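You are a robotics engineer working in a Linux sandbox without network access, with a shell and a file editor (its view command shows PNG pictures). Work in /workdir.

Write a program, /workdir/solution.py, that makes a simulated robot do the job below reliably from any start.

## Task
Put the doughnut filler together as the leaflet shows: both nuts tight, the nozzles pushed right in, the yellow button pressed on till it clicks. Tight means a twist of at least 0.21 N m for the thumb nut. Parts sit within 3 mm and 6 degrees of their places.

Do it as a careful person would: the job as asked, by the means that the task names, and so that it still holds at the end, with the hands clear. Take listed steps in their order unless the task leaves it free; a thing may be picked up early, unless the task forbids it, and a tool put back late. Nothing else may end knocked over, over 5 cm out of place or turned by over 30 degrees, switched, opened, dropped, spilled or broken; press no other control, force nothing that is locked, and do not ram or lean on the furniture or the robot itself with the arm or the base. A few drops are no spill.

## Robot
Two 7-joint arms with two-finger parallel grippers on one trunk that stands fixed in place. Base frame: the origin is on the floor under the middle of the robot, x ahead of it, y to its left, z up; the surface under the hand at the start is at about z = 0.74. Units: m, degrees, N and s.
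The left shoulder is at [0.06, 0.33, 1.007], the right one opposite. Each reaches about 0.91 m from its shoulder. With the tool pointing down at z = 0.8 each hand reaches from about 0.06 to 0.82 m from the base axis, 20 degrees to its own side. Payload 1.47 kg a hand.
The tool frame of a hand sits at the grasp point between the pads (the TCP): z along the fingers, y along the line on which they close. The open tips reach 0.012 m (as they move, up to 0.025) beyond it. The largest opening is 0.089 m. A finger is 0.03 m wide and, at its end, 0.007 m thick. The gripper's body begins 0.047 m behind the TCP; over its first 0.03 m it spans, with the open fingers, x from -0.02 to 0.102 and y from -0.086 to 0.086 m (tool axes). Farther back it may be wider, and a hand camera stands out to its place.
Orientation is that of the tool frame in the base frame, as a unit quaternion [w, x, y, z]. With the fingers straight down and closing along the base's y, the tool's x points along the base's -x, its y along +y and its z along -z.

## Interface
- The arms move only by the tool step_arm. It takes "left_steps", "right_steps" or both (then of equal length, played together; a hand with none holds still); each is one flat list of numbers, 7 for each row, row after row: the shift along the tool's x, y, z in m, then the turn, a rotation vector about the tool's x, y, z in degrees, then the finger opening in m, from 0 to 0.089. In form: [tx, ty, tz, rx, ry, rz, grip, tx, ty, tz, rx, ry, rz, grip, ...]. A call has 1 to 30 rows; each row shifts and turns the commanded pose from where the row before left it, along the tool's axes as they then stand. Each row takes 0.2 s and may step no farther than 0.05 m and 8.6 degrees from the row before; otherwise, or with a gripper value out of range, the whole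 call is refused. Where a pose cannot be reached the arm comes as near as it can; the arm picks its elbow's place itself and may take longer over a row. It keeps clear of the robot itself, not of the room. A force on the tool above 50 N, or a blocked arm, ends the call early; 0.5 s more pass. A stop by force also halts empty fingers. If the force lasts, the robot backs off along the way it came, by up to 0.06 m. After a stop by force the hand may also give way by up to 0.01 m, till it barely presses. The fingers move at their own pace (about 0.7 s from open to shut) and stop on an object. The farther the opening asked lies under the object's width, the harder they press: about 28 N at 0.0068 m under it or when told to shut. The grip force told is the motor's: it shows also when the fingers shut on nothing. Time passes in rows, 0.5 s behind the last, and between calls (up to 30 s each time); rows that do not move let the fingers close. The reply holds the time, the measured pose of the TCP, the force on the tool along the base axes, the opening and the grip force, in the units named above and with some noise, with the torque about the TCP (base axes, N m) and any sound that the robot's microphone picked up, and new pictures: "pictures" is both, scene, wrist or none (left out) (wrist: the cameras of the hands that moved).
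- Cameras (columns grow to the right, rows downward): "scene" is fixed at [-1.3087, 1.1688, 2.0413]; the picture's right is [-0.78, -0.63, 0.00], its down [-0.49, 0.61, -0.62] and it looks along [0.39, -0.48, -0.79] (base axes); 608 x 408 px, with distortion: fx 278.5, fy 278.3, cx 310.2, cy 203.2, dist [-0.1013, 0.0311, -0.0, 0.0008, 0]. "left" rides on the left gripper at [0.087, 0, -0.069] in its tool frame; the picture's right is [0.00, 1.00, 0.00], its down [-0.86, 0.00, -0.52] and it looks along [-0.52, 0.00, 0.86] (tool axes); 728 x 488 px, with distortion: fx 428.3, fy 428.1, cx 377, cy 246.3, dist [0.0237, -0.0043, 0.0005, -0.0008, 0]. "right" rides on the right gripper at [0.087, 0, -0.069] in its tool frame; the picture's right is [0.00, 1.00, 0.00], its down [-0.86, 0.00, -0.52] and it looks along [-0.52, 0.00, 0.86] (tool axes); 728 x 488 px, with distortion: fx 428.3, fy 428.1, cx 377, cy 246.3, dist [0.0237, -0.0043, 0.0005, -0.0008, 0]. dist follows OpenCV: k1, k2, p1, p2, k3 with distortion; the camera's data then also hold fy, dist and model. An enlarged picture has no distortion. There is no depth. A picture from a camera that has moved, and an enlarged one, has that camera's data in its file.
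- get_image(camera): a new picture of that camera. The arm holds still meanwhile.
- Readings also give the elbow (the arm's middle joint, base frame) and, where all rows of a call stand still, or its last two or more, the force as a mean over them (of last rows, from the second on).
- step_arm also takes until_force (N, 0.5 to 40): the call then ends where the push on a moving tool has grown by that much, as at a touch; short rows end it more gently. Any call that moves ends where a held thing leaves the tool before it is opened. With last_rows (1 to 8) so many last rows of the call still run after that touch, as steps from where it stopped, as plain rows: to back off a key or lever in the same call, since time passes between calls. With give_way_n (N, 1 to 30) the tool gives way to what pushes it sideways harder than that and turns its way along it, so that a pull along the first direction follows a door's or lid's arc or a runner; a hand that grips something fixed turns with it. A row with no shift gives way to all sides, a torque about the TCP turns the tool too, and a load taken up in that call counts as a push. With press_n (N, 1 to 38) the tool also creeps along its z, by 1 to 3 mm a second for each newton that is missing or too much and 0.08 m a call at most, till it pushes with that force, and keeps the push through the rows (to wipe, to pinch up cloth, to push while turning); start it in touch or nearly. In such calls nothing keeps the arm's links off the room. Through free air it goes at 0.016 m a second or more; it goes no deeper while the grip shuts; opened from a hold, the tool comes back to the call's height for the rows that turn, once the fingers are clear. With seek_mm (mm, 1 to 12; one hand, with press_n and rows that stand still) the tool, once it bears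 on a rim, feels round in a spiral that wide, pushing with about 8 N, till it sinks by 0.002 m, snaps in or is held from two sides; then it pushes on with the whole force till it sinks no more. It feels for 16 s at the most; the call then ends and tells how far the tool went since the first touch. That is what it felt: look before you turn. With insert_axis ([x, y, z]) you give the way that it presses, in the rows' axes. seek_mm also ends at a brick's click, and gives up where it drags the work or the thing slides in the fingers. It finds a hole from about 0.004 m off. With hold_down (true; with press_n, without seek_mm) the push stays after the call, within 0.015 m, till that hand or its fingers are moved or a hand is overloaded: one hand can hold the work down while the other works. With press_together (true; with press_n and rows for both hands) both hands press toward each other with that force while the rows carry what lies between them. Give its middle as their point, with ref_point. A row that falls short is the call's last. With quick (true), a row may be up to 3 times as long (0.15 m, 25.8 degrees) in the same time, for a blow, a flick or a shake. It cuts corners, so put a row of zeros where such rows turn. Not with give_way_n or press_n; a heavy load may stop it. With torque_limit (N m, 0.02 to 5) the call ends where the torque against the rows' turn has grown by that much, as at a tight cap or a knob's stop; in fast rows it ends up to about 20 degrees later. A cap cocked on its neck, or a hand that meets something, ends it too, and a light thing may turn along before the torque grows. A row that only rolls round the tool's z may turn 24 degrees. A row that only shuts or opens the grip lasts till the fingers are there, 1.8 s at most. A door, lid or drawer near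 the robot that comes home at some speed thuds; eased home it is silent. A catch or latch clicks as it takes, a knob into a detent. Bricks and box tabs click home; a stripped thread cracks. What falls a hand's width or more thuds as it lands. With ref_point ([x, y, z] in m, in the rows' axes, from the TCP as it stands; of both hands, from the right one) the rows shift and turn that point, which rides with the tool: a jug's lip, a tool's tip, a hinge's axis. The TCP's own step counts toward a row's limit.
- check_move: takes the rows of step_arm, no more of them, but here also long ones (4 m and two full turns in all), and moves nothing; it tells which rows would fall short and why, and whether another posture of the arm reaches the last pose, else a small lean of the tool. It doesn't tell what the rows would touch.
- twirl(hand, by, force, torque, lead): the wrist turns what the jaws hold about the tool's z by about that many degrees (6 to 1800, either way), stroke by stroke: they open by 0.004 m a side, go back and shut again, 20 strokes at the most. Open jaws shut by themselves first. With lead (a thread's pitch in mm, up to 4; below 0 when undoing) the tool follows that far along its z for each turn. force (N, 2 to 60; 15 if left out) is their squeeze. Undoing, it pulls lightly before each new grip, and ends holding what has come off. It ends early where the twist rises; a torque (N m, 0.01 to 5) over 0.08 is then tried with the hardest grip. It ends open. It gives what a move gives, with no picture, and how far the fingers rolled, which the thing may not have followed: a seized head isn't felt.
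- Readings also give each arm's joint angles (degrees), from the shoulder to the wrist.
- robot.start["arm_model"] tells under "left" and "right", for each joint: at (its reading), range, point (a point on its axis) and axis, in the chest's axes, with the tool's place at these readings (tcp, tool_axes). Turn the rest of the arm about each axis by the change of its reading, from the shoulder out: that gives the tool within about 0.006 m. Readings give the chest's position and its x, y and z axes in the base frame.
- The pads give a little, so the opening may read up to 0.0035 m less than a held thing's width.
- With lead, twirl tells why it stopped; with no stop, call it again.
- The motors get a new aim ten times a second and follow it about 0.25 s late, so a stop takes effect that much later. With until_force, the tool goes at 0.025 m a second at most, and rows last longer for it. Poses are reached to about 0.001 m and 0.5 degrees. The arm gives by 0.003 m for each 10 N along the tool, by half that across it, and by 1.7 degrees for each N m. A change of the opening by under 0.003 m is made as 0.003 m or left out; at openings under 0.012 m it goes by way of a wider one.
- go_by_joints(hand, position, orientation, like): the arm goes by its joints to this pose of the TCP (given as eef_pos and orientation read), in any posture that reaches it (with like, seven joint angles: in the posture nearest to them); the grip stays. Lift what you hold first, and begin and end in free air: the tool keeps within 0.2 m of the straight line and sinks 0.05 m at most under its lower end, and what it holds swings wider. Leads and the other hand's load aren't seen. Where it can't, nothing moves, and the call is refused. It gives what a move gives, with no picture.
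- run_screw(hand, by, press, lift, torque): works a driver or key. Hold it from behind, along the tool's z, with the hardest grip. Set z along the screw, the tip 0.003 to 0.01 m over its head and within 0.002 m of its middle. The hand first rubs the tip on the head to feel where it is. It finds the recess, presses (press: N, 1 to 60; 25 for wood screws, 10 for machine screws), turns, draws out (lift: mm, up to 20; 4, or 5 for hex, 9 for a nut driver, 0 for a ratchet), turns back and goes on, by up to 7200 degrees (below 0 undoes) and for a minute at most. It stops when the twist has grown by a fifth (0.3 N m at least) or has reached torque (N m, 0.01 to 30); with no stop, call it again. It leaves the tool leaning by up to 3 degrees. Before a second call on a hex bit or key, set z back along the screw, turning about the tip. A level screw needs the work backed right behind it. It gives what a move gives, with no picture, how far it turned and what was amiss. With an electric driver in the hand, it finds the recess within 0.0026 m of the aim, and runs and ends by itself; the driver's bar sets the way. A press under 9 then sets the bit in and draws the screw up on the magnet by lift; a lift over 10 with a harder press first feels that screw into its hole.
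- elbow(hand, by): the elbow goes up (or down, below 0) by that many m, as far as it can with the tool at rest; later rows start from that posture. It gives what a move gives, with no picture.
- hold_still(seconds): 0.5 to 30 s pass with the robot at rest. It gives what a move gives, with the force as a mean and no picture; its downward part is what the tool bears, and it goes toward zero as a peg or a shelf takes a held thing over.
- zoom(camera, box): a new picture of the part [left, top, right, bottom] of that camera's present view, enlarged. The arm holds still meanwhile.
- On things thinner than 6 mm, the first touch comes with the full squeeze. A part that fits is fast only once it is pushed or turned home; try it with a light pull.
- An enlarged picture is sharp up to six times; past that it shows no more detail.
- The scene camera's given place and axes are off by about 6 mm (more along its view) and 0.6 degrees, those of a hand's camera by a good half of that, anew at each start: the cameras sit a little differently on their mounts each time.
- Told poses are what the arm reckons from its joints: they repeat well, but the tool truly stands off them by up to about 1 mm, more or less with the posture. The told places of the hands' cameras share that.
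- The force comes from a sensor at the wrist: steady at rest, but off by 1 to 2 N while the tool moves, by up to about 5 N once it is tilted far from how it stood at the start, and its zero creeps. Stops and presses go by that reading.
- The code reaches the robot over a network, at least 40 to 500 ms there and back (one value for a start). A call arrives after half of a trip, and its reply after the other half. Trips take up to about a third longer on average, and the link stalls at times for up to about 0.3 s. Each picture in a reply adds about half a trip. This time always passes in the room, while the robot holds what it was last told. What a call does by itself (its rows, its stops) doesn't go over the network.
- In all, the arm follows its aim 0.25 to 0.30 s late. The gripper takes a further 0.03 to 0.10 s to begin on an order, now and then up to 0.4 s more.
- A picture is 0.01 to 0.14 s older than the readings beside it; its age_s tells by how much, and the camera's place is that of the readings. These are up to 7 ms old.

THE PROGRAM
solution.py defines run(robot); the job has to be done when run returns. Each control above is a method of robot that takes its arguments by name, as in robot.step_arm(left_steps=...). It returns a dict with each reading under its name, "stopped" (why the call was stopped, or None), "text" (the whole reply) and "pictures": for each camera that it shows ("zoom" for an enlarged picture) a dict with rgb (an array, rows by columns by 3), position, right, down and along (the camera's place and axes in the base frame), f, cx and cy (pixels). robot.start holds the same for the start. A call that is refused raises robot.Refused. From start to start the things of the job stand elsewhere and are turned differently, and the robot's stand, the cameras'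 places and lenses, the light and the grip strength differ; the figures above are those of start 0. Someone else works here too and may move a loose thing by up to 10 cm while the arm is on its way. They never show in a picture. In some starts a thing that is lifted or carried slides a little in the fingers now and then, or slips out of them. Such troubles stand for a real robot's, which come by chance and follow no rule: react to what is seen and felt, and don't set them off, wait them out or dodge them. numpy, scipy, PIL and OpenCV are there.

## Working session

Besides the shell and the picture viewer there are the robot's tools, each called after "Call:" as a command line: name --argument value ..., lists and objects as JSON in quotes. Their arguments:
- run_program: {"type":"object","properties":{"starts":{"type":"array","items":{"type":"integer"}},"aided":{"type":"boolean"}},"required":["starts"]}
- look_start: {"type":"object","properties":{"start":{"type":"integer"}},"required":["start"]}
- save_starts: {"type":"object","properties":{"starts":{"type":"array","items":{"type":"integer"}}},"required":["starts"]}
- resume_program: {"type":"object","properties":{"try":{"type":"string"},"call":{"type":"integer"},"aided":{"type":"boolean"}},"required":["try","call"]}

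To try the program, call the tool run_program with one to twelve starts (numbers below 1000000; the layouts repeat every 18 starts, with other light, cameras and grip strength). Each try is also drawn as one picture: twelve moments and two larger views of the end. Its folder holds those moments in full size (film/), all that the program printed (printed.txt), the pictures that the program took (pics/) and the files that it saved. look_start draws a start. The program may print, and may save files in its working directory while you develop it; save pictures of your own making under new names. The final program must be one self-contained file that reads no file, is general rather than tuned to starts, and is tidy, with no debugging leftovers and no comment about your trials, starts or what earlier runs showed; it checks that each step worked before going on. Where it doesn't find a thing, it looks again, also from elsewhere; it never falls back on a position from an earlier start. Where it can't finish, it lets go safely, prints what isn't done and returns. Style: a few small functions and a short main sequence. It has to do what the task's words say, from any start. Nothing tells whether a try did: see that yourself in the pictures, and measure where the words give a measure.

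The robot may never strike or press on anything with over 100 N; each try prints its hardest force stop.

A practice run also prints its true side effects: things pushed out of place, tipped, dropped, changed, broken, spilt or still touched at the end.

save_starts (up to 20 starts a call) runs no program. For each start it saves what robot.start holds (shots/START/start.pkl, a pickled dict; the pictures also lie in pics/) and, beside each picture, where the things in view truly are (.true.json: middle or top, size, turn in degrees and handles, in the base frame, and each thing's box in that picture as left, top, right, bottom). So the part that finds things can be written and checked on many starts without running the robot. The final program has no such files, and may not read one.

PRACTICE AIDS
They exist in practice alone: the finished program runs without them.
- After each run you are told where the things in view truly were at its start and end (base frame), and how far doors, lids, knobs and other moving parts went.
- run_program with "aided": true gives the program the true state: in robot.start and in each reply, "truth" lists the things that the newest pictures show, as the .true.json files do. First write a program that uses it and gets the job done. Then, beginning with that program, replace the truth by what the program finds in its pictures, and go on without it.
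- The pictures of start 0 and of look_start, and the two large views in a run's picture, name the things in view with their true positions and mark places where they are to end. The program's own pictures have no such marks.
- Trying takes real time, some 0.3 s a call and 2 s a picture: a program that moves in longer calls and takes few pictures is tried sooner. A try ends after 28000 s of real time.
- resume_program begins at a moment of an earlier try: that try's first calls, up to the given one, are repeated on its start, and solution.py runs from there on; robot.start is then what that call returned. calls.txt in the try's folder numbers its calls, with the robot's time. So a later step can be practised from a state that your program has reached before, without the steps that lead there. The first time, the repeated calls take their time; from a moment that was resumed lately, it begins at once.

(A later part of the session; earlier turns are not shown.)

```bash
cd /workdir && ls src dev runs && wc -l src/*.py && cat src/g_task.py
```

```text
dev:
a.png
b.png
ba.py
build.sh
c.png
cal13.pkl
calv.py
corr_left.npy
corr_right.npy
dims.py
ed.py
f2.py
fitdims.py
geo.py
kin.py
lay.py
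lib0.py
m1.py
m2.py
m3.py
m4.py
mk.py
mont.py
o1.txt
o2.txt
ov0.png
ov1.png
ov2.png
pr.sh
r1.py
r2.py
r3.py
t.py
t1.py
t2.py
t3.py
t4.py
t5.py
t6.py
t7.py

runs:
002_start1
003_start2
004_start2
005_start13
006_start13
007_start13
008_start13
009_start13
010_start1
010_start11
010_start4
010_start8
011_start13
012_start13
013_start13
014_start13
015_start13

src:
a_geo.py
b_parts.py
c_vision.py
d_arm.py
e_survey.py
f_plan.py
g_task.py
z_dev.py
  167 src/a_geo.py
  128 src/b_parts.py
  208 src/c_vision.py
  143 src/d_arm.py
  164 src/e_survey.py
   75 src/f_plan.py
  207 src/g_task.py
   49 src/z_dev.py
 1141 total


# ---------------------------------------------------------------- handling

SIDEWAYS = np.array([0, 1.5, 0, 0, 0, 1.0])     # how closing fingers shift a part, in the tool frame
SLIDING = np.array([3, 0.3, 3, 0.3, 4, 0.3])    # how it can slide between them
CLOSE = np.array([4, 4, 0.7, 0, 0, 3.0])


def sight(bench, part, plan):
    """Hovers over a part and looks; returns the tool pose for gripping it, or None if it is not there."""
    arm, grasp = plan.arm, inv(part.pose) @ plan.source @ plan.grasp
    arm.opening = opening_for(part)
    bench.travel(arm, part.pose @ grasp @ pose(z=-HOVER))
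    expected, standing = part.pose, part.ways > 2 and part.pose[2, 2] > 0.99
    view = arm.look()
    quality = fit([part], [view], FLAT * [1, 1, 1, 1, 1, not standing], bench.things())
    note("pick", part.name, arm.hand, "view", view.index, "q %.2f" % quality, "moved", desc(inv(expected) @ part.pose))  #DEV
    if quality > 0.3:
        return part.pose @ grasp
    part.pose = expected
    return None


def grip_at(arm, part, T):
    arm.go(T @ pose(z=-30))
    if arm.feel(T, 5, 8) or arm.off(T) > 3:
        note("  met", arm.reply["stopped"], desc(inv(T) @ arm.pose))  #DEV
        raise Setback(f"the fingers met something on the way to the {part.name}")
    arm.grip(part.width - 8)
    note("  gripped", arm.width, arm.reply[arm.hand + "_grasp_force"], "force", arm.force, "off", desc(inv(T) @ arm.pose))  #DEV
    if not max(0.8, part.width - 4.5) < arm.width < part.width + 6:
        raise Setback(f"the {part.name} is not between the fingers")


def pick_up(bench, part, plan, T):
    arm = plan.arm
    grip_at(arm, part, T)
    arm.load, arm.hold = part, inv(arm.pose) @ part.pose
    view = arm.look()
    before = arm.hold  #DEV
    fit([part], [view], SIDEWAYS, frame=arm.pose, held=True)
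    arm.hold = inv(arm.pose) @ part.pose
    quality = fit([part], [view], SLIDING / 2, frame=arm.pose, held=True)
    arm.seen = inv(arm.pose) @ part.pose
    note("  held view", view.index, "q %.2f" % quality, "side", desc(arm.hold @ inv(before)), "seen", desc(arm.seen @ inv(arm.hold)))  #DEV
    arm.go(shifted(arm.aim, lift_for(part)), 10)
    note("  lifted", arm.width, "force", arm.force)  #DEV


def check_hold(arm, view):
    """Allows for the held part having slid in the fingers."""
    part = arm.load
    part.pose = arm.pose @ arm.seen
    unmoved = fit([part], [view], np.full(6, 0.02), frame=arm.pose, held=True)
    quality = fit([part], [view], SLIDING, frame=arm.pose, held=True)
    note("  hold view", view.index, "q %.2f %.2f" % (unmoved, quality), "slid", desc(inv(arm.pose) @ part.pose @ inv(arm.seen)))  #DEV
    if quality > unmoved + 0.15:
        seen = inv(arm.pose) @ part.pose
        arm.hold, arm.seen = seen @ inv(arm.seen) @ arm.hold, seen
    part.pose = arm.pose @ arm.hold


def line_up(bench, arm, step, way):
    """Looks at the seat and the held part; returns the tool pose that puts the one on the other."""
    def over():
        return shifted(seat_of(bench, step) @ way @ inv(arm.hold), approach_of(bench, step))

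    turns = [over() @ pose(yaw=turn) for turn in ((90, -90, 60, -60) if arm.load.radius > 45 else (0,))]
    bench.swing_over(arm, min(turns, key=lambda T: posture(arm.side, T)[1]))
    views = [arm.look()]
    before = seat_of(bench, step)  #DEV
    quality = fit(bench.machine, views, FLAT)
    note("  aloft view", views[0].index, "q %.2f" % quality, "moved", desc(inv(before) @ seat_of(bench, step)))  #DEV
    if quality < 0.25:
        find(bench, bench.machine[0])
        raise Setback("the base has been moved")
    bench.travel(arm, over())
    views.append(arm.look())
    quality = fit(bench.machine, views, CLOSE)
    note("  machine view", views[1].index, "q %.2f" % quality, "moved", desc(inv(before) @ seat_of(bench, step)))  #DEV
    quality = fit([bench.parts[step.host]], views, np.array([0.7, 0.7, 0, 0, 0, 0.3]), bench.machine)
    note("  host q %.2f" % quality, "moved", desc(inv(before) @ seat_of(bench, step)))  #DEV
    check_hold(arm, views[-1])
    return seat_of(bench, step) @ way @ inv(arm.hold)


def short_of(arm, home, axis):
    return (arm.pose - home)[:3, 3] @ axis


def wobble_down(arm, home, axis, travel):
    """Lowers a long part, which a hard push would tip in the fingers, in small circles."""
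    for _ in range(8):
        start = short_of(arm, home, axis)
        sideways = (arm.aim - home)[:3, 3] - (arm.aim - home)[:3, 3] @ axis * axis
        depths = [start]
        while depths[-1] > -1.5 and len(depths) < 31:
            depths.append(depths[-1] - (3 if 17 < depths[-1] < travel - 7 else 0.9))
        circle = 0.8 * np.c_[np.cos(np.arange(30) * 1.1), np.sin(np.arange(30) * 1.1), np.zeros(30)]
        poses = [shifted(home, sideways + offset + depth * axis) for offset, depth in zip(circle, depths[1:])]
        stopped = arm.follow(poses, until_force=9)
        note("  wobbled", bool(stopped), "short %.1f" % short_of(arm, home, axis), "force", arm.force, arm.reply[arm.hand + "_moment"], "off", desc(inv(home) @ arm.pose))  #DEV
        if short_of(arm, home, axis) < 1.5:
            return


def seek(arm, axis, force):
    arm.play(np.zeros((2, 6)), press_n=force, seek_mm=4, insert_axis=(-axis @ arm.pose[:3, :3]).tolist())
    note("  sought", [line for line in arm.reply["text"].splitlines() if "first touch" in line], arm.reply["stopped"])  #DEV


def insert(arm, step, home, axis):
    arm.go(shifted(home, axis * (step.travel + 3)), 10)
    if arm.load.ways <= 2:
        return wobble_down(arm, home, axis, step.travel)
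    stopped = arm.feel(shifted(home, -2 * axis), 2, 6)
    note("  lowered", bool(stopped), "short %.1f" % short_of(arm, home, axis), "off", desc(inv(home) @ arm.pose))  #DEV
    if short_of(arm, home, axis) > max(2.5, step.travel - 3):
        seek(arm, axis, 10)
        note("  short %.1f" % short_of(arm, home, axis), "off", desc(inv(home) @ arm.pose))  #DEV


def screw_down(arm, home, axis):
    for _ in range(5):
        arm.call("twirl", hand=arm.hand, by=1440, force=20, torque=0.3, lead=1.25)
        note("  twirled", odd(arm), "short %.1f" % short_of(arm, home, axis), "off", desc(inv(home) @ arm.pose), arm.width)  #DEV
        if arm.reply["stopped"]:
            break


def push_home(arm, home, axis):
    for force in (12, 20, 28, 36):
        arm.feel(shifted(arm.aim, -axis * (short_of(arm, home, axis) + 3 + force / 4)), 1.5, force)
        note("  pushed", force, odd(arm), "short %.1f" % short_of(arm, home, axis), "off", desc(inv(home) @ arm.pose), arm.force)  #DEV
        if short_of(arm, home, axis) < 0.8:
            break


def release(arm):
    part, arm.load = arm.load, None
    arm.grip(opening_for(part))
    arm.go(arm.aim @ pose(z=-HOVER), 17)


def check_seat(bench, arm, step, way):
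    part = bench.parts[step.part]
    view = arm.look()
    part.pose = seat = seat_of(bench, step) @ way @ pose(z=-way[2, 3])
    fit(bench.machine, [view], FLAT / 2, [part])
    part.pose = before = seat_of(bench, step) @ way @ pose(z=-way[2, 3])
    quality = fit([part], [view], np.array([0.5, 0.5, 4, 1.5, 1.5, 0.5]), bench.machine, frame=part.pose)
    note("  placed view", view.index, "q %.2f" % quality, "machine", desc(inv(seat) @ before)[:4], "part", desc(inv(before) @ part.pose))  #DEV
    part.pose = before
    fit([part], [view], np.array([0.7, 0.7, 0, 0, 0, 0.3]), bench.machine)
    bench.machine.append(part)


def install(bench, step):
    part = bench.parts[step.part]
    for _ in range(3):
        plan = plan_move(bench, part, seat_of(bench, step), approach_of(bench, step))
        if plan is None:
            raise Setback(f"no hand can bring the {part.name} to its place")
        T = sight(bench, part, plan)
        if T is not None:
            break
        find(bench, part)
    arm, way = plan.arm, inv(seat_of(bench, step)) @ plan.target
    pick_up(bench, part, plan, T)
    home, axis = line_up(bench, arm, step, way), seat_of(bench, step)[:3, 2]
    insert(arm, step, home, axis)
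    if part.name.startswith("nut"):
        screw_down(arm, home, axis)
    elif part.name.startswith(("nozzle", "button")):
        push_home(arm, home, axis)
    elif short_of(arm, home, axis) > 2.5:
        arm.feel(shifted(arm.aim, -axis * (short_of(arm, home, axis) + 2)), 2, 10)
        note("  again short %.1f" % short_of(arm, home, axis))  #DEV
    release(arm)
    check_seat(bench, arm, step, way)


def bring_base_near(bench):
    """Slides the base toward the robot by its plinth, if it stands too far off to be worked on."""
    base = bench.machine[0]
    start, front = base.pose, -unit(sum(board.pose[:3, 1] for board in bench.boards))
    room = min((board.pose - start)[:3, 3] @ front for board in bench.boards) + 150
    for distance in np.arange(0, max(room, 1), 15):
        base.pose = shifted(start, front * (distance - 10))
        if all(plan_move(bench, bench.parts[s.part], seat_of(bench, s), approach_of(bench, s))
               for s in STEPS if s.host == "base"):
            break
    base.pose = start
    note("pull", distance, "room", room)  #DEV
    if distance == 0:
        return
    options = [(cost + best_stop(bench, arm, base, grasp, start, [0, 0, 0])[0], arm, grasp)
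               for (cost, grasp), arm in itertools.product(base.grasps(), bench.arms)]
    cost, arm, grasp = min(options, key=lambda option: option[0])
    T = sight(bench, base, Plan(cost, arm, grasp, start, None))
    grip_at(arm, base, T)
    arm.go(shifted(T, front * distance), 8)
    note("  pulled", arm.force, arm.width)  #DEV
    base.pose, arm.load = shifted(base.pose, front * distance), base
    release(arm)
    find(bench, base)
```

```bash
cd /workdir && cat src/a_geo.py src/b_parts.py
```

```text
"""Assembles the doughnut filler in the leaflet's order.

Lengths are in mm and angles in degrees; a pose is a 4 x 4 matrix in the robot's base frame.
Parts are modelled by boxes and cones, found by fitting the models' edges to the hand cameras'
pictures, and put in place with guarded moves.
"""
import collections
import copy
import functools
import itertools

import cv2
import numpy as np
from scipy.ndimage import maximum_filter1d
from scipy.spatial.transform import Rotation

inv, norm = np.linalg.inv, np.linalg.norm
TABLE = 740.0
BOARD_TOP = 22.0


class Setback(Exception):
    """A step did not work out; it may be tried again."""


# ---------------------------------------------------------------- geometry

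def pose(x=0.0, y=0.0, z=0.0, yaw=0.0, pitch=0.0, roll=0.0):
    T = np.eye(4)
    T[:3, :3] = Rotation.from_euler("ZYX", [yaw, pitch, roll], degrees=True).as_matrix()
    T[:3, 3] = x, y, z
    return T


def shifted(T, shift):
    T = T.copy()
    T[:3, 3] += shift
    return T


def twisted(delta):
    """The pose that shifts by delta[:3] and turns by the rotation vector delta[3:]."""
    T = pose(*delta[:3])
    T[:3, :3] = Rotation.from_rotvec(delta[3:], degrees=True).as_matrix()
    return T


def carry(T, points):
    return points @ T[:3, :3].T + T[:3, 3]


def turn_between(A, B):
    return Rotation.from_matrix(A[:3, :3].T @ B[:3, :3]).as_rotvec(degrees=True)


def between(A, B, share):
    return shifted(A @ twisted(np.r_[0, 0, 0, share * turn_between(A, B)]), share * (B - A)[:3, 3])


def unit(v):
    return v / (norm(v, axis=-1, keepdims=True) + 1e-9)


def line(a, b, spacing):
    """Rows of (point, tangent) along a straight edge."""
    count = int(norm(b - a) / spacing + 0.5)
    points = a + np.outer((np.arange(count) + 0.5) / max(count, 1), b - a)
    return np.c_[points, np.tile(unit(b - a), (count, 1))]


def ring(radius, z, spacing):
    angle = np.linspace(0, 2 * np.pi, max(10, int(2 * np.pi * radius / spacing)), endpoint=False)
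    c, s = np.cos(angle), np.sin(angle)
    return np.c_[radius * c, radius * s, z + 0 * c, -s, c, 0 * c]


class Box:
    """A box; of a `shiny` one, only the top's edges show well in a picture."""

    def __init__(self, length, width, z0, z1, at=np.eye(4), shiny=False):
        self.at, self.shiny = at @ pose(z=(z0 + z1) / 2), shiny
        self.half = np.array([length, width, z1 - z0]) / 2

    def distance(self, points):
        q = np.abs(points) - self.half
        return norm(np.maximum(q, 0), axis=-1) + np.minimum(q.max(-1), 0)

    def edges(self, spacing, eye=None):
        rows = []
        for axis, s1, s2 in itertools.product(range(3), (-1, 1), (-1, 1)):
            along, n1, n2 = np.roll(np.eye(3), -axis, 0) * [[1], [s1], [s2]] * self.half
            if eye is None or not self.shiny or (n1 + n2)[2] > 0:
                rows.append(line(n1 + n2 - along, n1 + n2 + along, spacing))
        return np.vstack(rows)


class Cone:
    """A frustum round z; with no height it is just a circle, such as a hole's mouth."""

    def __init__(self, r0, z0, r1=None, z1=None, at=np.eye(4)):
        self.at, self.r0, self.z0 = at, r0, z0
        self.r1, self.z1 = (r0, z0) if r1 is None else (r1, z1)
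        self.slope = (self.r1 - r0) / max(self.z1 - z0, 1e-6)

    def distance(self, points):
        z = points[..., 2]
        wall = self.r0 + self.slope * (np.clip(z, self.z0, self.z1) - self.z0)
        side = (np.hypot(points[..., 0], points[..., 1]) - wall) / np.hypot(1, self.slope)
        return np.maximum(side, np.maximum(self.z0 - z, z - self.z1))

    def edges(self, spacing, eye=None):
        rows = [ring(self.r1, self.z1, spacing)]
        if self.z1 == self.z0:
            return rows[0]
        sides = np.arange(4) * np.pi / 2
        if eye is not None:
            cosine = (self.r0 + self.slope * (eye[2] - self.z0)) / norm(eye[:2])
            sides = np.arctan2(eye[1], eye[0]) + np.array([-1, 1]) * np.arccos(cosine) if abs(cosine) < 1 else []
        for angle in sides:
            out = np.array([np.cos(angle), np.sin(angle), 0])
            rows.append(line(self.r0 * out + [0, 0, self.z0], self.r1 * out + [0, 0, self.z1], spacing))
        return np.vstack(rows + [ring(self.r0, self.z0, spacing)])


def turned(*profile, at=np.eye(4)):
    """The cones of a turned part, from its (radius, height) corners."""
    return [Cone(*a, *b, at=at) for a, b in zip(profile, profile[1:]) if b[1] > a[1]]


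class Body:
    def __init__(self, solids, place=None, spacing=5.0):
        self.solids, self.pose, self.spacing = solids, place, spacing
        self.hull = self.edges(5.0)[:, :3]
        self.middle = (self.hull.min(0) + self.hull.max(0)) / 2
        self.radius = norm(self.hull - self.middle, axis=1).max()

    def edges(self, spacing, eye=None):
        rows = []
        for solid in self.solids:
            e = solid.edges(spacing, None if eye is None else carry(inv(solid.at), eye))
            rows.append(np.c_[carry(solid.at, e[:, :3]), e[:, 3:] @ solid.at[:3, :3].T])
        return np.vstack(rows)

    def distance(self, points, place=None):
        """Signed distance of points from the body; far ones get a lower bound."""
        local = carry(inv(self.pose if place is None else place), points)
        distance = norm(local - self.middle, axis=-1) - self.radius
        near = distance < 15
        if near.any():
            distance[near] = np.min([s.distance(carry(inv(s.at), local[near])) for s in self.solids], axis=0)
        return distance

    def centre(self):
        return carry(self.pose, self.middle)

    def top(self):
        return carry(self.pose, self.hull)[:, 2].max()


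def clearance(body, place, others):
    """The least gap between a body at this place and the other bodies or the table."""
    points = carry(place, body.hull)
    gaps = [points[:, 2].min() - TABLE]
    for other in others:
        if norm(other.centre() - carry(place, body.middle)) < body.radius + other.radius + 15:
            gaps += [other.distance(points).min(), body.distance(carry(other.pose, other.hull), place).min()]
    return min(gaps)


# ---------------------------------------------------------------- the parts

DOWN = pose(pitch=180)                  # fingers straight down
STUD_X, PLINTH_Y, PLINTH_TOP, STUD_TOP = 78.0, 40.0, 60.0, 127.0
VALVE_X, SLEEVE_X, PORT_X, PORT_Z = -34.0, 40.0, 32.0, 15.0
FENCE_Y, DECK = -40.0, 28.0


class Part(Body):
    """A piece of the filler, with its origin in the middle of its underside.

    It is gripped across `width` at one of `spots`, with the fingertips no lower than `floor` and
    at most `beyond` past the spot. It looks the same in so many `ways` round its axis, and it can
    rest at these `tilts`.
    """

    def __init__(self, name, solids, width, floor, ways=24, spots=((0, 0),), leans=(0, 15, 30, 45, 60), rolls=(0,),
                 beyond=30, tilts=(0, 90, 180), spacing=1.5):
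        super().__init__(solids, spacing=spacing)
        self.name, self.width, self.floor, self.ways, self.tilts = name, width, floor, ways, tilts
        self.spots, self.leans, self.rolls, self.beyond = spots, leans, rolls, beyond

    def alike(self, place):
        return [place @ pose(yaw=360 * k / self.ways) for k in range(self.ways)]

    def grasps(self):
        """(awkwardness, tool pose in the part's frame), the plainest first."""
        found = []
        for (x, y), lean, roll, sign, flip in itertools.product(self.spots, self.leans, self.rolls, (1, -1), (0, 180)):
            if (flip and self.ways > 1) or (sign < 0 and not 0 < lean <= 60):
                continue
            inset = max(np.interp(lean, [0, 15, 45, 90], [15, 6, 0, -7]), 30 * np.cos(np.radians(lean)) - self.beyond)
            corner = pose(x, y, self.floor, flip) @ pose(sign * inset, pitch=sign * lean, roll=roll)
            grasp = corner @ DOWN @ pose(15 * sign, 0, -fingertip(self.width))
            found.append(((abs(lean - self.leans[0]) + abs(roll)) / 15 + abs(x) / 30 + 0.3 * (sign < 0), grasp))
        return sorted(found, key=lambda item: item[0])


def holes(z, valve_radius):
    radii = {-STUD_X: 4.5, VALVE_X: valve_radius, SLEEVE_X: 13.4, STUD_X: 4.5}
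    return [Cone(radius, z, at=pose(x)) for x, radius in radii.items()]


def make_base():
    solids = [Box(216.7, 156.6, 0, DECK, shiny=True), Box(182, 53.4, DECK, PLINTH_TOP, pose(0, PLINTH_Y), shiny=True)]
    for side in (-1, 1):
        solids += turned((3.9, PLINTH_TOP), (3.9, STUD_TOP - 1.2), (2.9, STUD_TOP), at=pose(side * STUD_X, PLINTH_Y))
        solids.append(Box(2.4, 63.5, DECK, DECK + 6, pose(side * 62.5, FENCE_Y)))
        solids += [Box(32, 2.4, DECK, DECK + 6, pose(side * 46, FENCE_Y + y)) for y in (-30.5, 30.5)]
    return Part("base", solids, 56, DECK + 14, 1, [(0, PLINTH_Y)], (0, 15, 30), (0, 12, -12), tilts=(0,), spacing=4)


def make_parts():
    ports = [Cone(5.2, 0, at=pose(x, -28, PORT_Z, roll=90)) for x in (-PORT_X, PORT_X)]
    collar = [Cone(18.3, 8, 18.3, 23.6, pose(VALVE_X)), Cone(13.4, 23.6, at=pose(VALVE_X))]
    nut = turned((8.5, 0), (8.5, 14), (14, 17.5), (14, 28), (12.2, 30))
    nozzle = turned((3, 0), (5, 6), (5, 20), (8.5, 20), (8.5, 42), (3.5, 46), (3.5, 91))
    hopper = turned((10.5, 0), (13, 8), (13, 18), (18, 18), (18, 32), (47.7, 76), (47.7, 146)) + [Cone(46, 146)]
    lid = turned((45, 0), (45, 6), (49, 6), (49, 9), (7, 9), (7, 22), (14, 22), (14, 34), (6, 37))
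    long = dict(ways=1, spots=((0, 0), (-25, 0), (25, 0)), leans=(0, 15, 30), tilts=(0,), spacing=3)
    lying = dict(leans=(90, 80, 70, 60, 45), beyond=14, tilts=(90,))
    parts = [
        make_base(),
        Part("pan", [Box(120, 56, 0, 20, shiny=True)], 56, 8, ways=2, tilts=(0,), spacing=3),
        Part("block", [Box(184, 56, 0, 42)] + holes(42, 10.4) + ports, 56, 12, **long),
        Part("valve", turned((8, 0), (9.7, 2.3), (9.7, 8), (5.9, 10.1), (5.9, 26)), 12, 17.5),
        Part("sleeve", turned((12.6, 0), (12.6, 31.6)) + [Cone(8.2, 31.6)], 25, 18),
        Part("gasket", [Box(184, 52, 0, 3)] + holes(3, 10.3), 52, -2.5, **long),
        Part("plate", [Box(184, 56, 0, 8)] + holes(8, 13.4) + collar, 56, -1, **long),
        Part("nut 1", nut, 27, 19, leans=(0,)),
        Part("nut 2", nut, 27, 19, leans=(0,)),
        Part("nozzle 1", nozzle, 17, 23, **lying),
        Part("nozzle 2", nozzle, 17, 23, **lying),
        Part("plunger", turned((7.6, 0), (7.6, 85), (4.9, 85), (4.9, 96.5)), 15.2, 60),
        Part("button", turned((12, 0), (12, 15), (19, 15), (19, 25), (15, 28)), 38, 10, spacing=2),
        Part("hopper", hopper, 4, 122, spots=((0, 45.6), (0, -45.6)), tilts=(0, 64, 90), spacing=4),
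        Part("lid", lid, 28, 17, tilts=(0,), spacing=3),
    ]
    return {part.name: part for part in parts}


# Where to look first for each part: the rests that the two drying boards have for them.
RESTS = [
    {"gasket": pose(0, -128, 30), "plate": pose(0, -36, 30), "block": pose(0, 60, 22),
     "nozzle 1": pose(13.5, 140, 39, pitch=90), "nozzle 2": pose(-114.5, 140, 39, pitch=90)},
    {"pan": pose(-50, -128, 22), "valve": pose(80, -125, 22), "sleeve": pose(80, -50, 22),
     "nut 1": pose(-90, -50, 15), "nut 2": pose(-15, -50, 15), "plunger": pose(30, 10, 4),
     "button": pose(-50, 8, 22), "hopper": pose(70, 105, 4), "lid": pose(-70, 105, 22)},
]

# The leaflet's order: part, what it goes on, its place there, and how far it slides on along its own axis.
Step = collections.namedtuple("Step", "part host seat travel")
STEPS = [
    Step("pan", "base", pose(0, FENCE_Y, DECK), 6),
    Step("block", "base", pose(0, PLINTH_Y, PLINTH_TOP), 67),
    Step("valve", "block", pose(VALVE_X, 0, 26), 16),
    Step("sleeve", "block", pose(SLEEVE_X, 0, 26), 16),
    Step("gasket", "base", pose(0, PLINTH_Y, PLINTH_TOP + 42), 25),
    Step("plate", "base", pose(0, PLINTH_Y, PLINTH_TOP + 45), 22),
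    Step("nut 1", "base", pose(-STUD_X, PLINTH_Y, PLINTH_TOP + 53), 14),
    Step("nut 2", "base", pose(STUD_X, PLINTH_Y, PLINTH_TOP + 53), 14),
    Step("nozzle 1", "block", pose(-PORT_X, -8, PORT_Z, roll=90), 20),
    Step("nozzle 2", "block", pose(PORT_X, -8, PORT_Z, roll=90), 20),
    Step("plunger", "sleeve", pose(), 32),
    Step("button", "plunger", pose(z=85), 12),
    Step("hopper", "plate", pose(VALVE_X, 0, 6), 18),
    Step("lid", "hopper", pose(z=140), 6),
]


def gripper_solids(opening):
    """Fingers, links, palm, wrist and camera in the tool frame."""
    tip, solids = fingertip(opening), []
    for side in (-1, 1):
        inner = opening / 2
        solids += [Box(30, 7, tip - 10, tip, pose(0, side * (inner + 3.5))),
                   Box(30, 13, tip - 55, tip - 10, pose(0, side * (inner + 6.5))),
                   Box(16, 26, -85, tip - 62, pose(0, side * (39 + 0.76 * inner))),
                   Box(16, 22, tip - 70, tip - 42, pose(0, side * (inner + 20)))]
    return solids + [Box(46, 112, -77, -45), Box(72, 112, -150, -77), Box(34, 36, -124, -79, pose(-44)),
                     Cone(52, -270, 52, -150), Box(84, 40, -102, -60, pose(70))]


def fingertip(opening):
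    """How far the tips reach beyond the TCP; they swing forward as they close."""
    return np.sqrt(55 ** 2 - (opening / 2 - 9) ** 2) - 30
```

```bash
cd /workdir && cat src/d_arm.py src/z_dev.py dev/r2.py dev/mk.py
```

```text
# ---------------------------------------------------------------- the arms

CAMERA = pose(87, 0, -69, pitch=-31.1) @ pose(yaw=90)
WIDE = 89.0
JOINT_RANGES = np.array([[-140, 140], [-80, 118], [-175, 175], [38, 181], [-175, 175], [-95, 178], [-175, 175.0]])
UPPER_ARM, FOREARM, WRIST = np.array([[52.5, 0, 293], [-77.5, 0, 342.5], [-76, 0, 247]])


def about(axis, angles):
    return Rotation.from_rotvec(np.outer(angles, np.eye(3)[axis])).as_matrix()


def posture(side, T):
    """The easiest joint angles for this tool pose and their strain (inf if out of reach); side is +1 for left."""
    q7 = np.radians(np.arange(-174, 175, 2.0)).repeat(2)
    R6 = T[:3, :3] @ np.diag([-1, -1, 1]) @ about(2, -q7)
    d6 = (T[:3, 3] - shoulder(side)) @ R6 - WRIST
    with np.errstate(invalid="ignore"):
        cosine = ((d6 ** 2).sum(1) - UPPER_ARM @ UPPER_ARM - FOREARM @ FOREARM) / 2 / norm(UPPER_ARM) / norm(FOREARM)
        q4 = np.arccos(cosine) + np.arctan2(*UPPER_ARM[::2]) - np.arctan2(*FOREARM[::2])
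        d4 = about(1, -np.nan_to_num(q4)) @ UPPER_ARM + FOREARM
        swing = np.arccos(d4[:, 2] / np.hypot(d6[:, 0], d6[:, 2]))
    q6 = np.arctan2(-d6[:, 0], d6[:, 2]) + np.resize([1, -1], len(q7)) * swing
    solved = np.isfinite(q4 + q6)
    if not solved.any():
        return None, np.inf
    q4, q6, q7, d4, d6, R6 = (a[solved] for a in (q4, q6, q7, d4, d6, R6))
    d5 = np.einsum("nij,nj->ni", about(1, q6), d6)
    q5 = np.arctan2(-d5[:, 1] * d4[:, 0], d5[:, 0] * d4[:, 0])
    R3 = R6 @ about(1, -q6) @ about(2, -q5) @ about(1, -q4)
    q = np.c_[np.arctan2(R3[:, 1, 2], R3[:, 0, 2]), np.arccos(np.clip(R3[:, 2, 2], -1, 1)),
              np.arctan2(R3[:, 2, 1], -R3[:, 2, 0]), q4, q5, q6, q7]
    q = np.degrees(q) * np.resize([-side, 1], 7)
    q = np.vstack([q, q * [1, -1, 1, 1, 1, 1, 1] + [180, 0, 180, 0, 0, 0, 0]])
    middle = JOINT_RANGES.mean(1)
    q = (q - middle + 180) % 360 - 180 + middle
    room = np.minimum(q - JOINT_RANGES[:, 0], JOINT_RANGES[:, 1] - q)
    strain = (q[:, 2] / 60) ** 2 + (q[:, 4] / 60) ** 2 + (np.maximum(0, 20 - room) ** 2).sum(1) / 200
    strain[(room.min(1) < 0) | (strain > 4)] = np.inf
    return q[strain.argmin()], strain.min()


def shoulder(side):
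    return np.array([60, 330 * side, 1007.0])


@functools.lru_cache(None)
def gripper(opening):
    return Body(gripper_solids(opening))


class Arm:
    def __init__(self, robot, hand):
        self.robot, self.hand, self.side = robot, hand, 1 if hand == "left" else -1
        self.mount, self.opening = np.zeros(6), WIDE
        self.load, self.hold = None, None       # the held part and its pose in the tool frame
        self.seen = None                        # that pose as the camera alone makes it out
        self.read(robot.start)
        self.aim = self.pose                    # the commanded pose

    def read(self, reply):
        self.reply, self.width = reply, 1000 * reply[self.hand + "_width"]
        self.force = np.array(reply[self.hand + "_ft_force"])
        self.pose = pose(*1000 * np.array(reply[self.hand + "_eef_pos"]))
        self.pose[:3, :3] = Rotation.from_quat(np.roll(reply[self.hand + "_orientation"], -1)).as_matrix()
        if self.load:
            self.load.pose = self.pose @ self.hold

    def call(self, control, aim=None, **arguments):
        """Works a control that is meant to end at `aim`; returns why it stopped early, if it did."""
        try:
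            self.read(getattr(self.robot, control)(**arguments))
        except self.robot.Refused as refusal:
            raise Setback(f"{control} was refused: {refusal}") from None
        self.aim = self.pose if aim is None or self.reply["stopped"] or self.off(aim) > 8 else aim
        return self.reply["stopped"]

    def play(self, rows, aim=None, **options):
        """Plays rows of (shift, turn) at the present opening."""
        steps = [float(v) for row in rows for v in (*np.divide(row[:3], 1000), *row[3:], self.opening / 1000)]
        return self.call("step_arm", aim, **{self.hand + "_steps": steps}, **options)

    def follow(self, poses, **options):
        rows = [np.r_[(B - A)[:3, 3] @ A[:3, :3], turn_between(A, B)] for A, B in zip([self.aim, *poses], poses)]
        return self.play(rows, poses[-1], **options)

    def path(self, T, pace):
        """Poses on the straight way to T, `pace` mm apart."""
        rows = max(norm((T - self.aim)[:3, 3]) / pace, norm(turn_between(self.aim, T)) / 6)
        return [between(self.aim, T, share) for share in np.linspace(0, 1, int(np.clip(rows + 2, 2, 31)))[1:]]

    def feel(self, T, pace, force):
        """Moves toward T till something pushes back with this force."""
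        return self.follow(self.path(T, pace), until_force=force)

    def go(self, T, pace=35.0):
        """Glides through free air and makes sure of getting there."""
        stopped = self.follow(self.path(T, pace))
        if stopped or self.off(T) > 8:
            raise Setback(f"the {self.hand} hand did not arrive ({stopped or 'out of reach'})")

    def off(self, T):
        return max(norm((T - self.pose)[:3, 3]), norm(turn_between(self.pose, T)))

    def swing(self, T):
        """Goes by the joints; for use between poses high over the table."""
        joints, strain = posture(self.side, T)
        if strain == np.inf:
            raise Setback(f"the {self.hand} hand cannot reach that far")
        orientation = np.roll(Rotation.from_matrix(T[:3, :3]).as_quat(), 1)
        if self.call("go_by_joints", T, hand=self.hand, position=(T[:3, 3] / 1000).tolist(),
                     orientation=orientation.tolist(), like=joints.tolist()):
            raise Setback(f"the {self.hand} arm was stopped: {self.reply['stopped']}")

    def grip(self, opening):
        self.opening = float(np.clip(opening, 0, WIDE))
        self.play(np.zeros((1, 6)), self.aim)

    def look(self):
        self.play(np.zeros((1, 6)), self.aim, pictures="wrist")
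        picture = self.reply["pictures"][self.hand]
        blockers = [carry(self.pose @ s.at, s.edges(4.0)[:, :3]) for s in gripper_solids(self.width)[:8]]
        if self.load:
            blockers.append(carry(self.load.pose, self.load.hull))
        return View(picture, self.mount, blockers)

    def outward(self, point):
        """The bearing of a point from this arm's shoulder."""
        dx, dy, _ = point - shoulder(self.side)
        return np.degrees(np.arctan2(dy, dx))

    def viewpoint(self, target, turn, height):
        """A tool pose, at least `height` up, whose camera looks at the target from about overhead."""
        for lean, tilt in itertools.product(range(0, 60, 8), (15, 30)):
            T = pose(*target, self.outward(target), -lean) @ pose(yaw=turn, pitch=tilt) @ DOWN
            sight = (T @ CAMERA)[:3, 2]
            T = shifted(T, -T[:3, :3] @ CAMERA[:3, 3])
            T = shifted(T, sight * (height - T[2, 3]) / sight[2])
            if sight[2] < -0.6 and posture(self.side, T)[1] < 1.5:
                return T
        return None


# ---- dev only
import pickle, time, traceback
np.set_printoptions(precision=2, suppress=True, linewidth=200)
LOG = []
def desc(T):
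    import warnings; warnings.simplefilter('ignore')
    return np.r_[T[:3, 3], Rotation.from_matrix(T[:3, :3]).as_euler('ZYX', degrees=True)]
_look = Arm.look
def look(self):
    v = _look(self)
    pic = dict(self.reply['pictures'][self.hand]); pic['rgb'] = None
    LOG.append(dict(hand=self.hand, pic=pic, pose=self.pose, width=self.width, mount=self.mount.copy(), t=self.reply['time_s'],
                    load=self.load and self.load.name, hold=self.hold, seen=self.seen, truth=self.reply.get('truth'),
                    poses={n: p.pose for n, p in BENCH[0].parts.items()}, boards=[b.pose for b in BENCH[0].boards], machine=[p.name for p in BENCH[0].machine]))
    v.index = len(LOG) - 1
    return v
def odd(arm):
    return ' | '.join(l for l in arm.reply['text'].splitlines() if not l.startswith(('left_', 'right_', 'chest', 'time_s')) and 'joints allow' not in l)
Arm.look = look
BENCH = []
_init = Bench.__init__
def init(self, robot): _init(self, robot); BENCH[:] = [self]
Bench.__init__ = init
def save_log(): pickle.dump(LOG, open('log.pkl', 'wb'))
def note(*a): print('[%d %.0fs]' % (CALLS[0], NOW[0]), *a, flush=True)
CALLS, NOW, CKPT = [0], [0.0], {}
class Counted:
    def __init__(s, robot): s._r = robot; s.start = robot.start; s.Refused = robot.Refused
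    def __getattr__(s, n):
        f = getattr(s._r, n)
        def g(**k):
            CALLS[0] += 1
            r = f(**k); NOW[0] = r.get('time_s', NOW[0])
            if 'left_eef_pos' in r: s.last = CALLS[0]
            return r
        return g
def checkpoint(bench, name):
    CKPT[name] = dict(call=CALLS[0], poses={n: p.pose for n, p in bench.parts.items()}, boards=[b.pose for b in bench.boards],
                      machine=[p.name for p in bench.machine], arms=[(a.mount.copy(), a.opening, a.load and a.load.name, a.hold) for a in bench.arms])
    pickle.dump(CKPT, open('ckpt.pkl', 'wb')); save_log(); note('==', name, time.strftime('%H:%M:%S'), 'cpu %.0f' % time.process_time())
def restore(bench, c):
    CALLS[0] = c['call']
    for n, T in c['poses'].items(): bench.parts[n].pose = T
    for b, T in zip(bench.boards, c['boards']): b.pose = T
    bench.machine = [bench.parts[n] for n in c['machine']]
    for a, (m, o, l, h) in zip(bench.arms, c['arms']): a.mount[:] = m; a.opening = o; a.load = l and bench.parts[l]; a.hold = h
RESUME = None
def run(robot):
    bench=Bench(Counted(robot))
    try:
        if RESUME: restore(bench,RESUME)
        else:
            survey(bench)
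            for a in bench.arms: note(a.hand,a.mount)
            note('base',desc(bench.parts['base'].pose))
            checkpoint(bench,'survey')
            bring_base_near(bench)
        for step in STEPS[:UPTO]:
            if bench.parts[step.part] in bench.machine: continue
            checkpoint(bench,step.part)
            install(bench,step)
        checkpoint(bench,'end')
    except Exception as e: traceback.print_exc(); note('SETBACK',e)
    finally:
        save_log()
        for a in bench.arms:
            a.opening=a.width; a.play(np.zeros((1,6)),pictures='wrist')
# usage: mk.py driver [UPTO] [run ckptname]
import sys,glob,pickle,base64,subprocess
src=''.join(open(f).read() for f in sorted(glob.glob('/workdir/src/[a-y]_*.py')))
if sys.argv[1]=='final':
    src=''.join(l for l in src.splitlines(True) if not l.rstrip().endswith('#DEV'))
else:
    src+=open('/workdir/src/z_dev.py').read()+open(f'/workdir/dev/{sys.argv[1]}.py').read()
    src+=f"\nUPTO={sys.argv[2] if len(sys.argv)>2 else 99}\n"
    if len(sys.argv)>3:
        c=pickle.load(open(glob.glob(f'/workdir/runs/{sys.argv[3]}*/ckpt.pkl')[0],'rb'))[sys.argv[4]]
        src+=f"import base64\nRESUME=pickle.loads(base64.b64decode({base64.b64encode(pickle.dumps(c))!r}))\n"
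        print('resume at call',c['call'])
open('/workdir/solution.py','w').write(src)
subprocess.run(['python3','-c','import solution'],cwd='/workdir')
```

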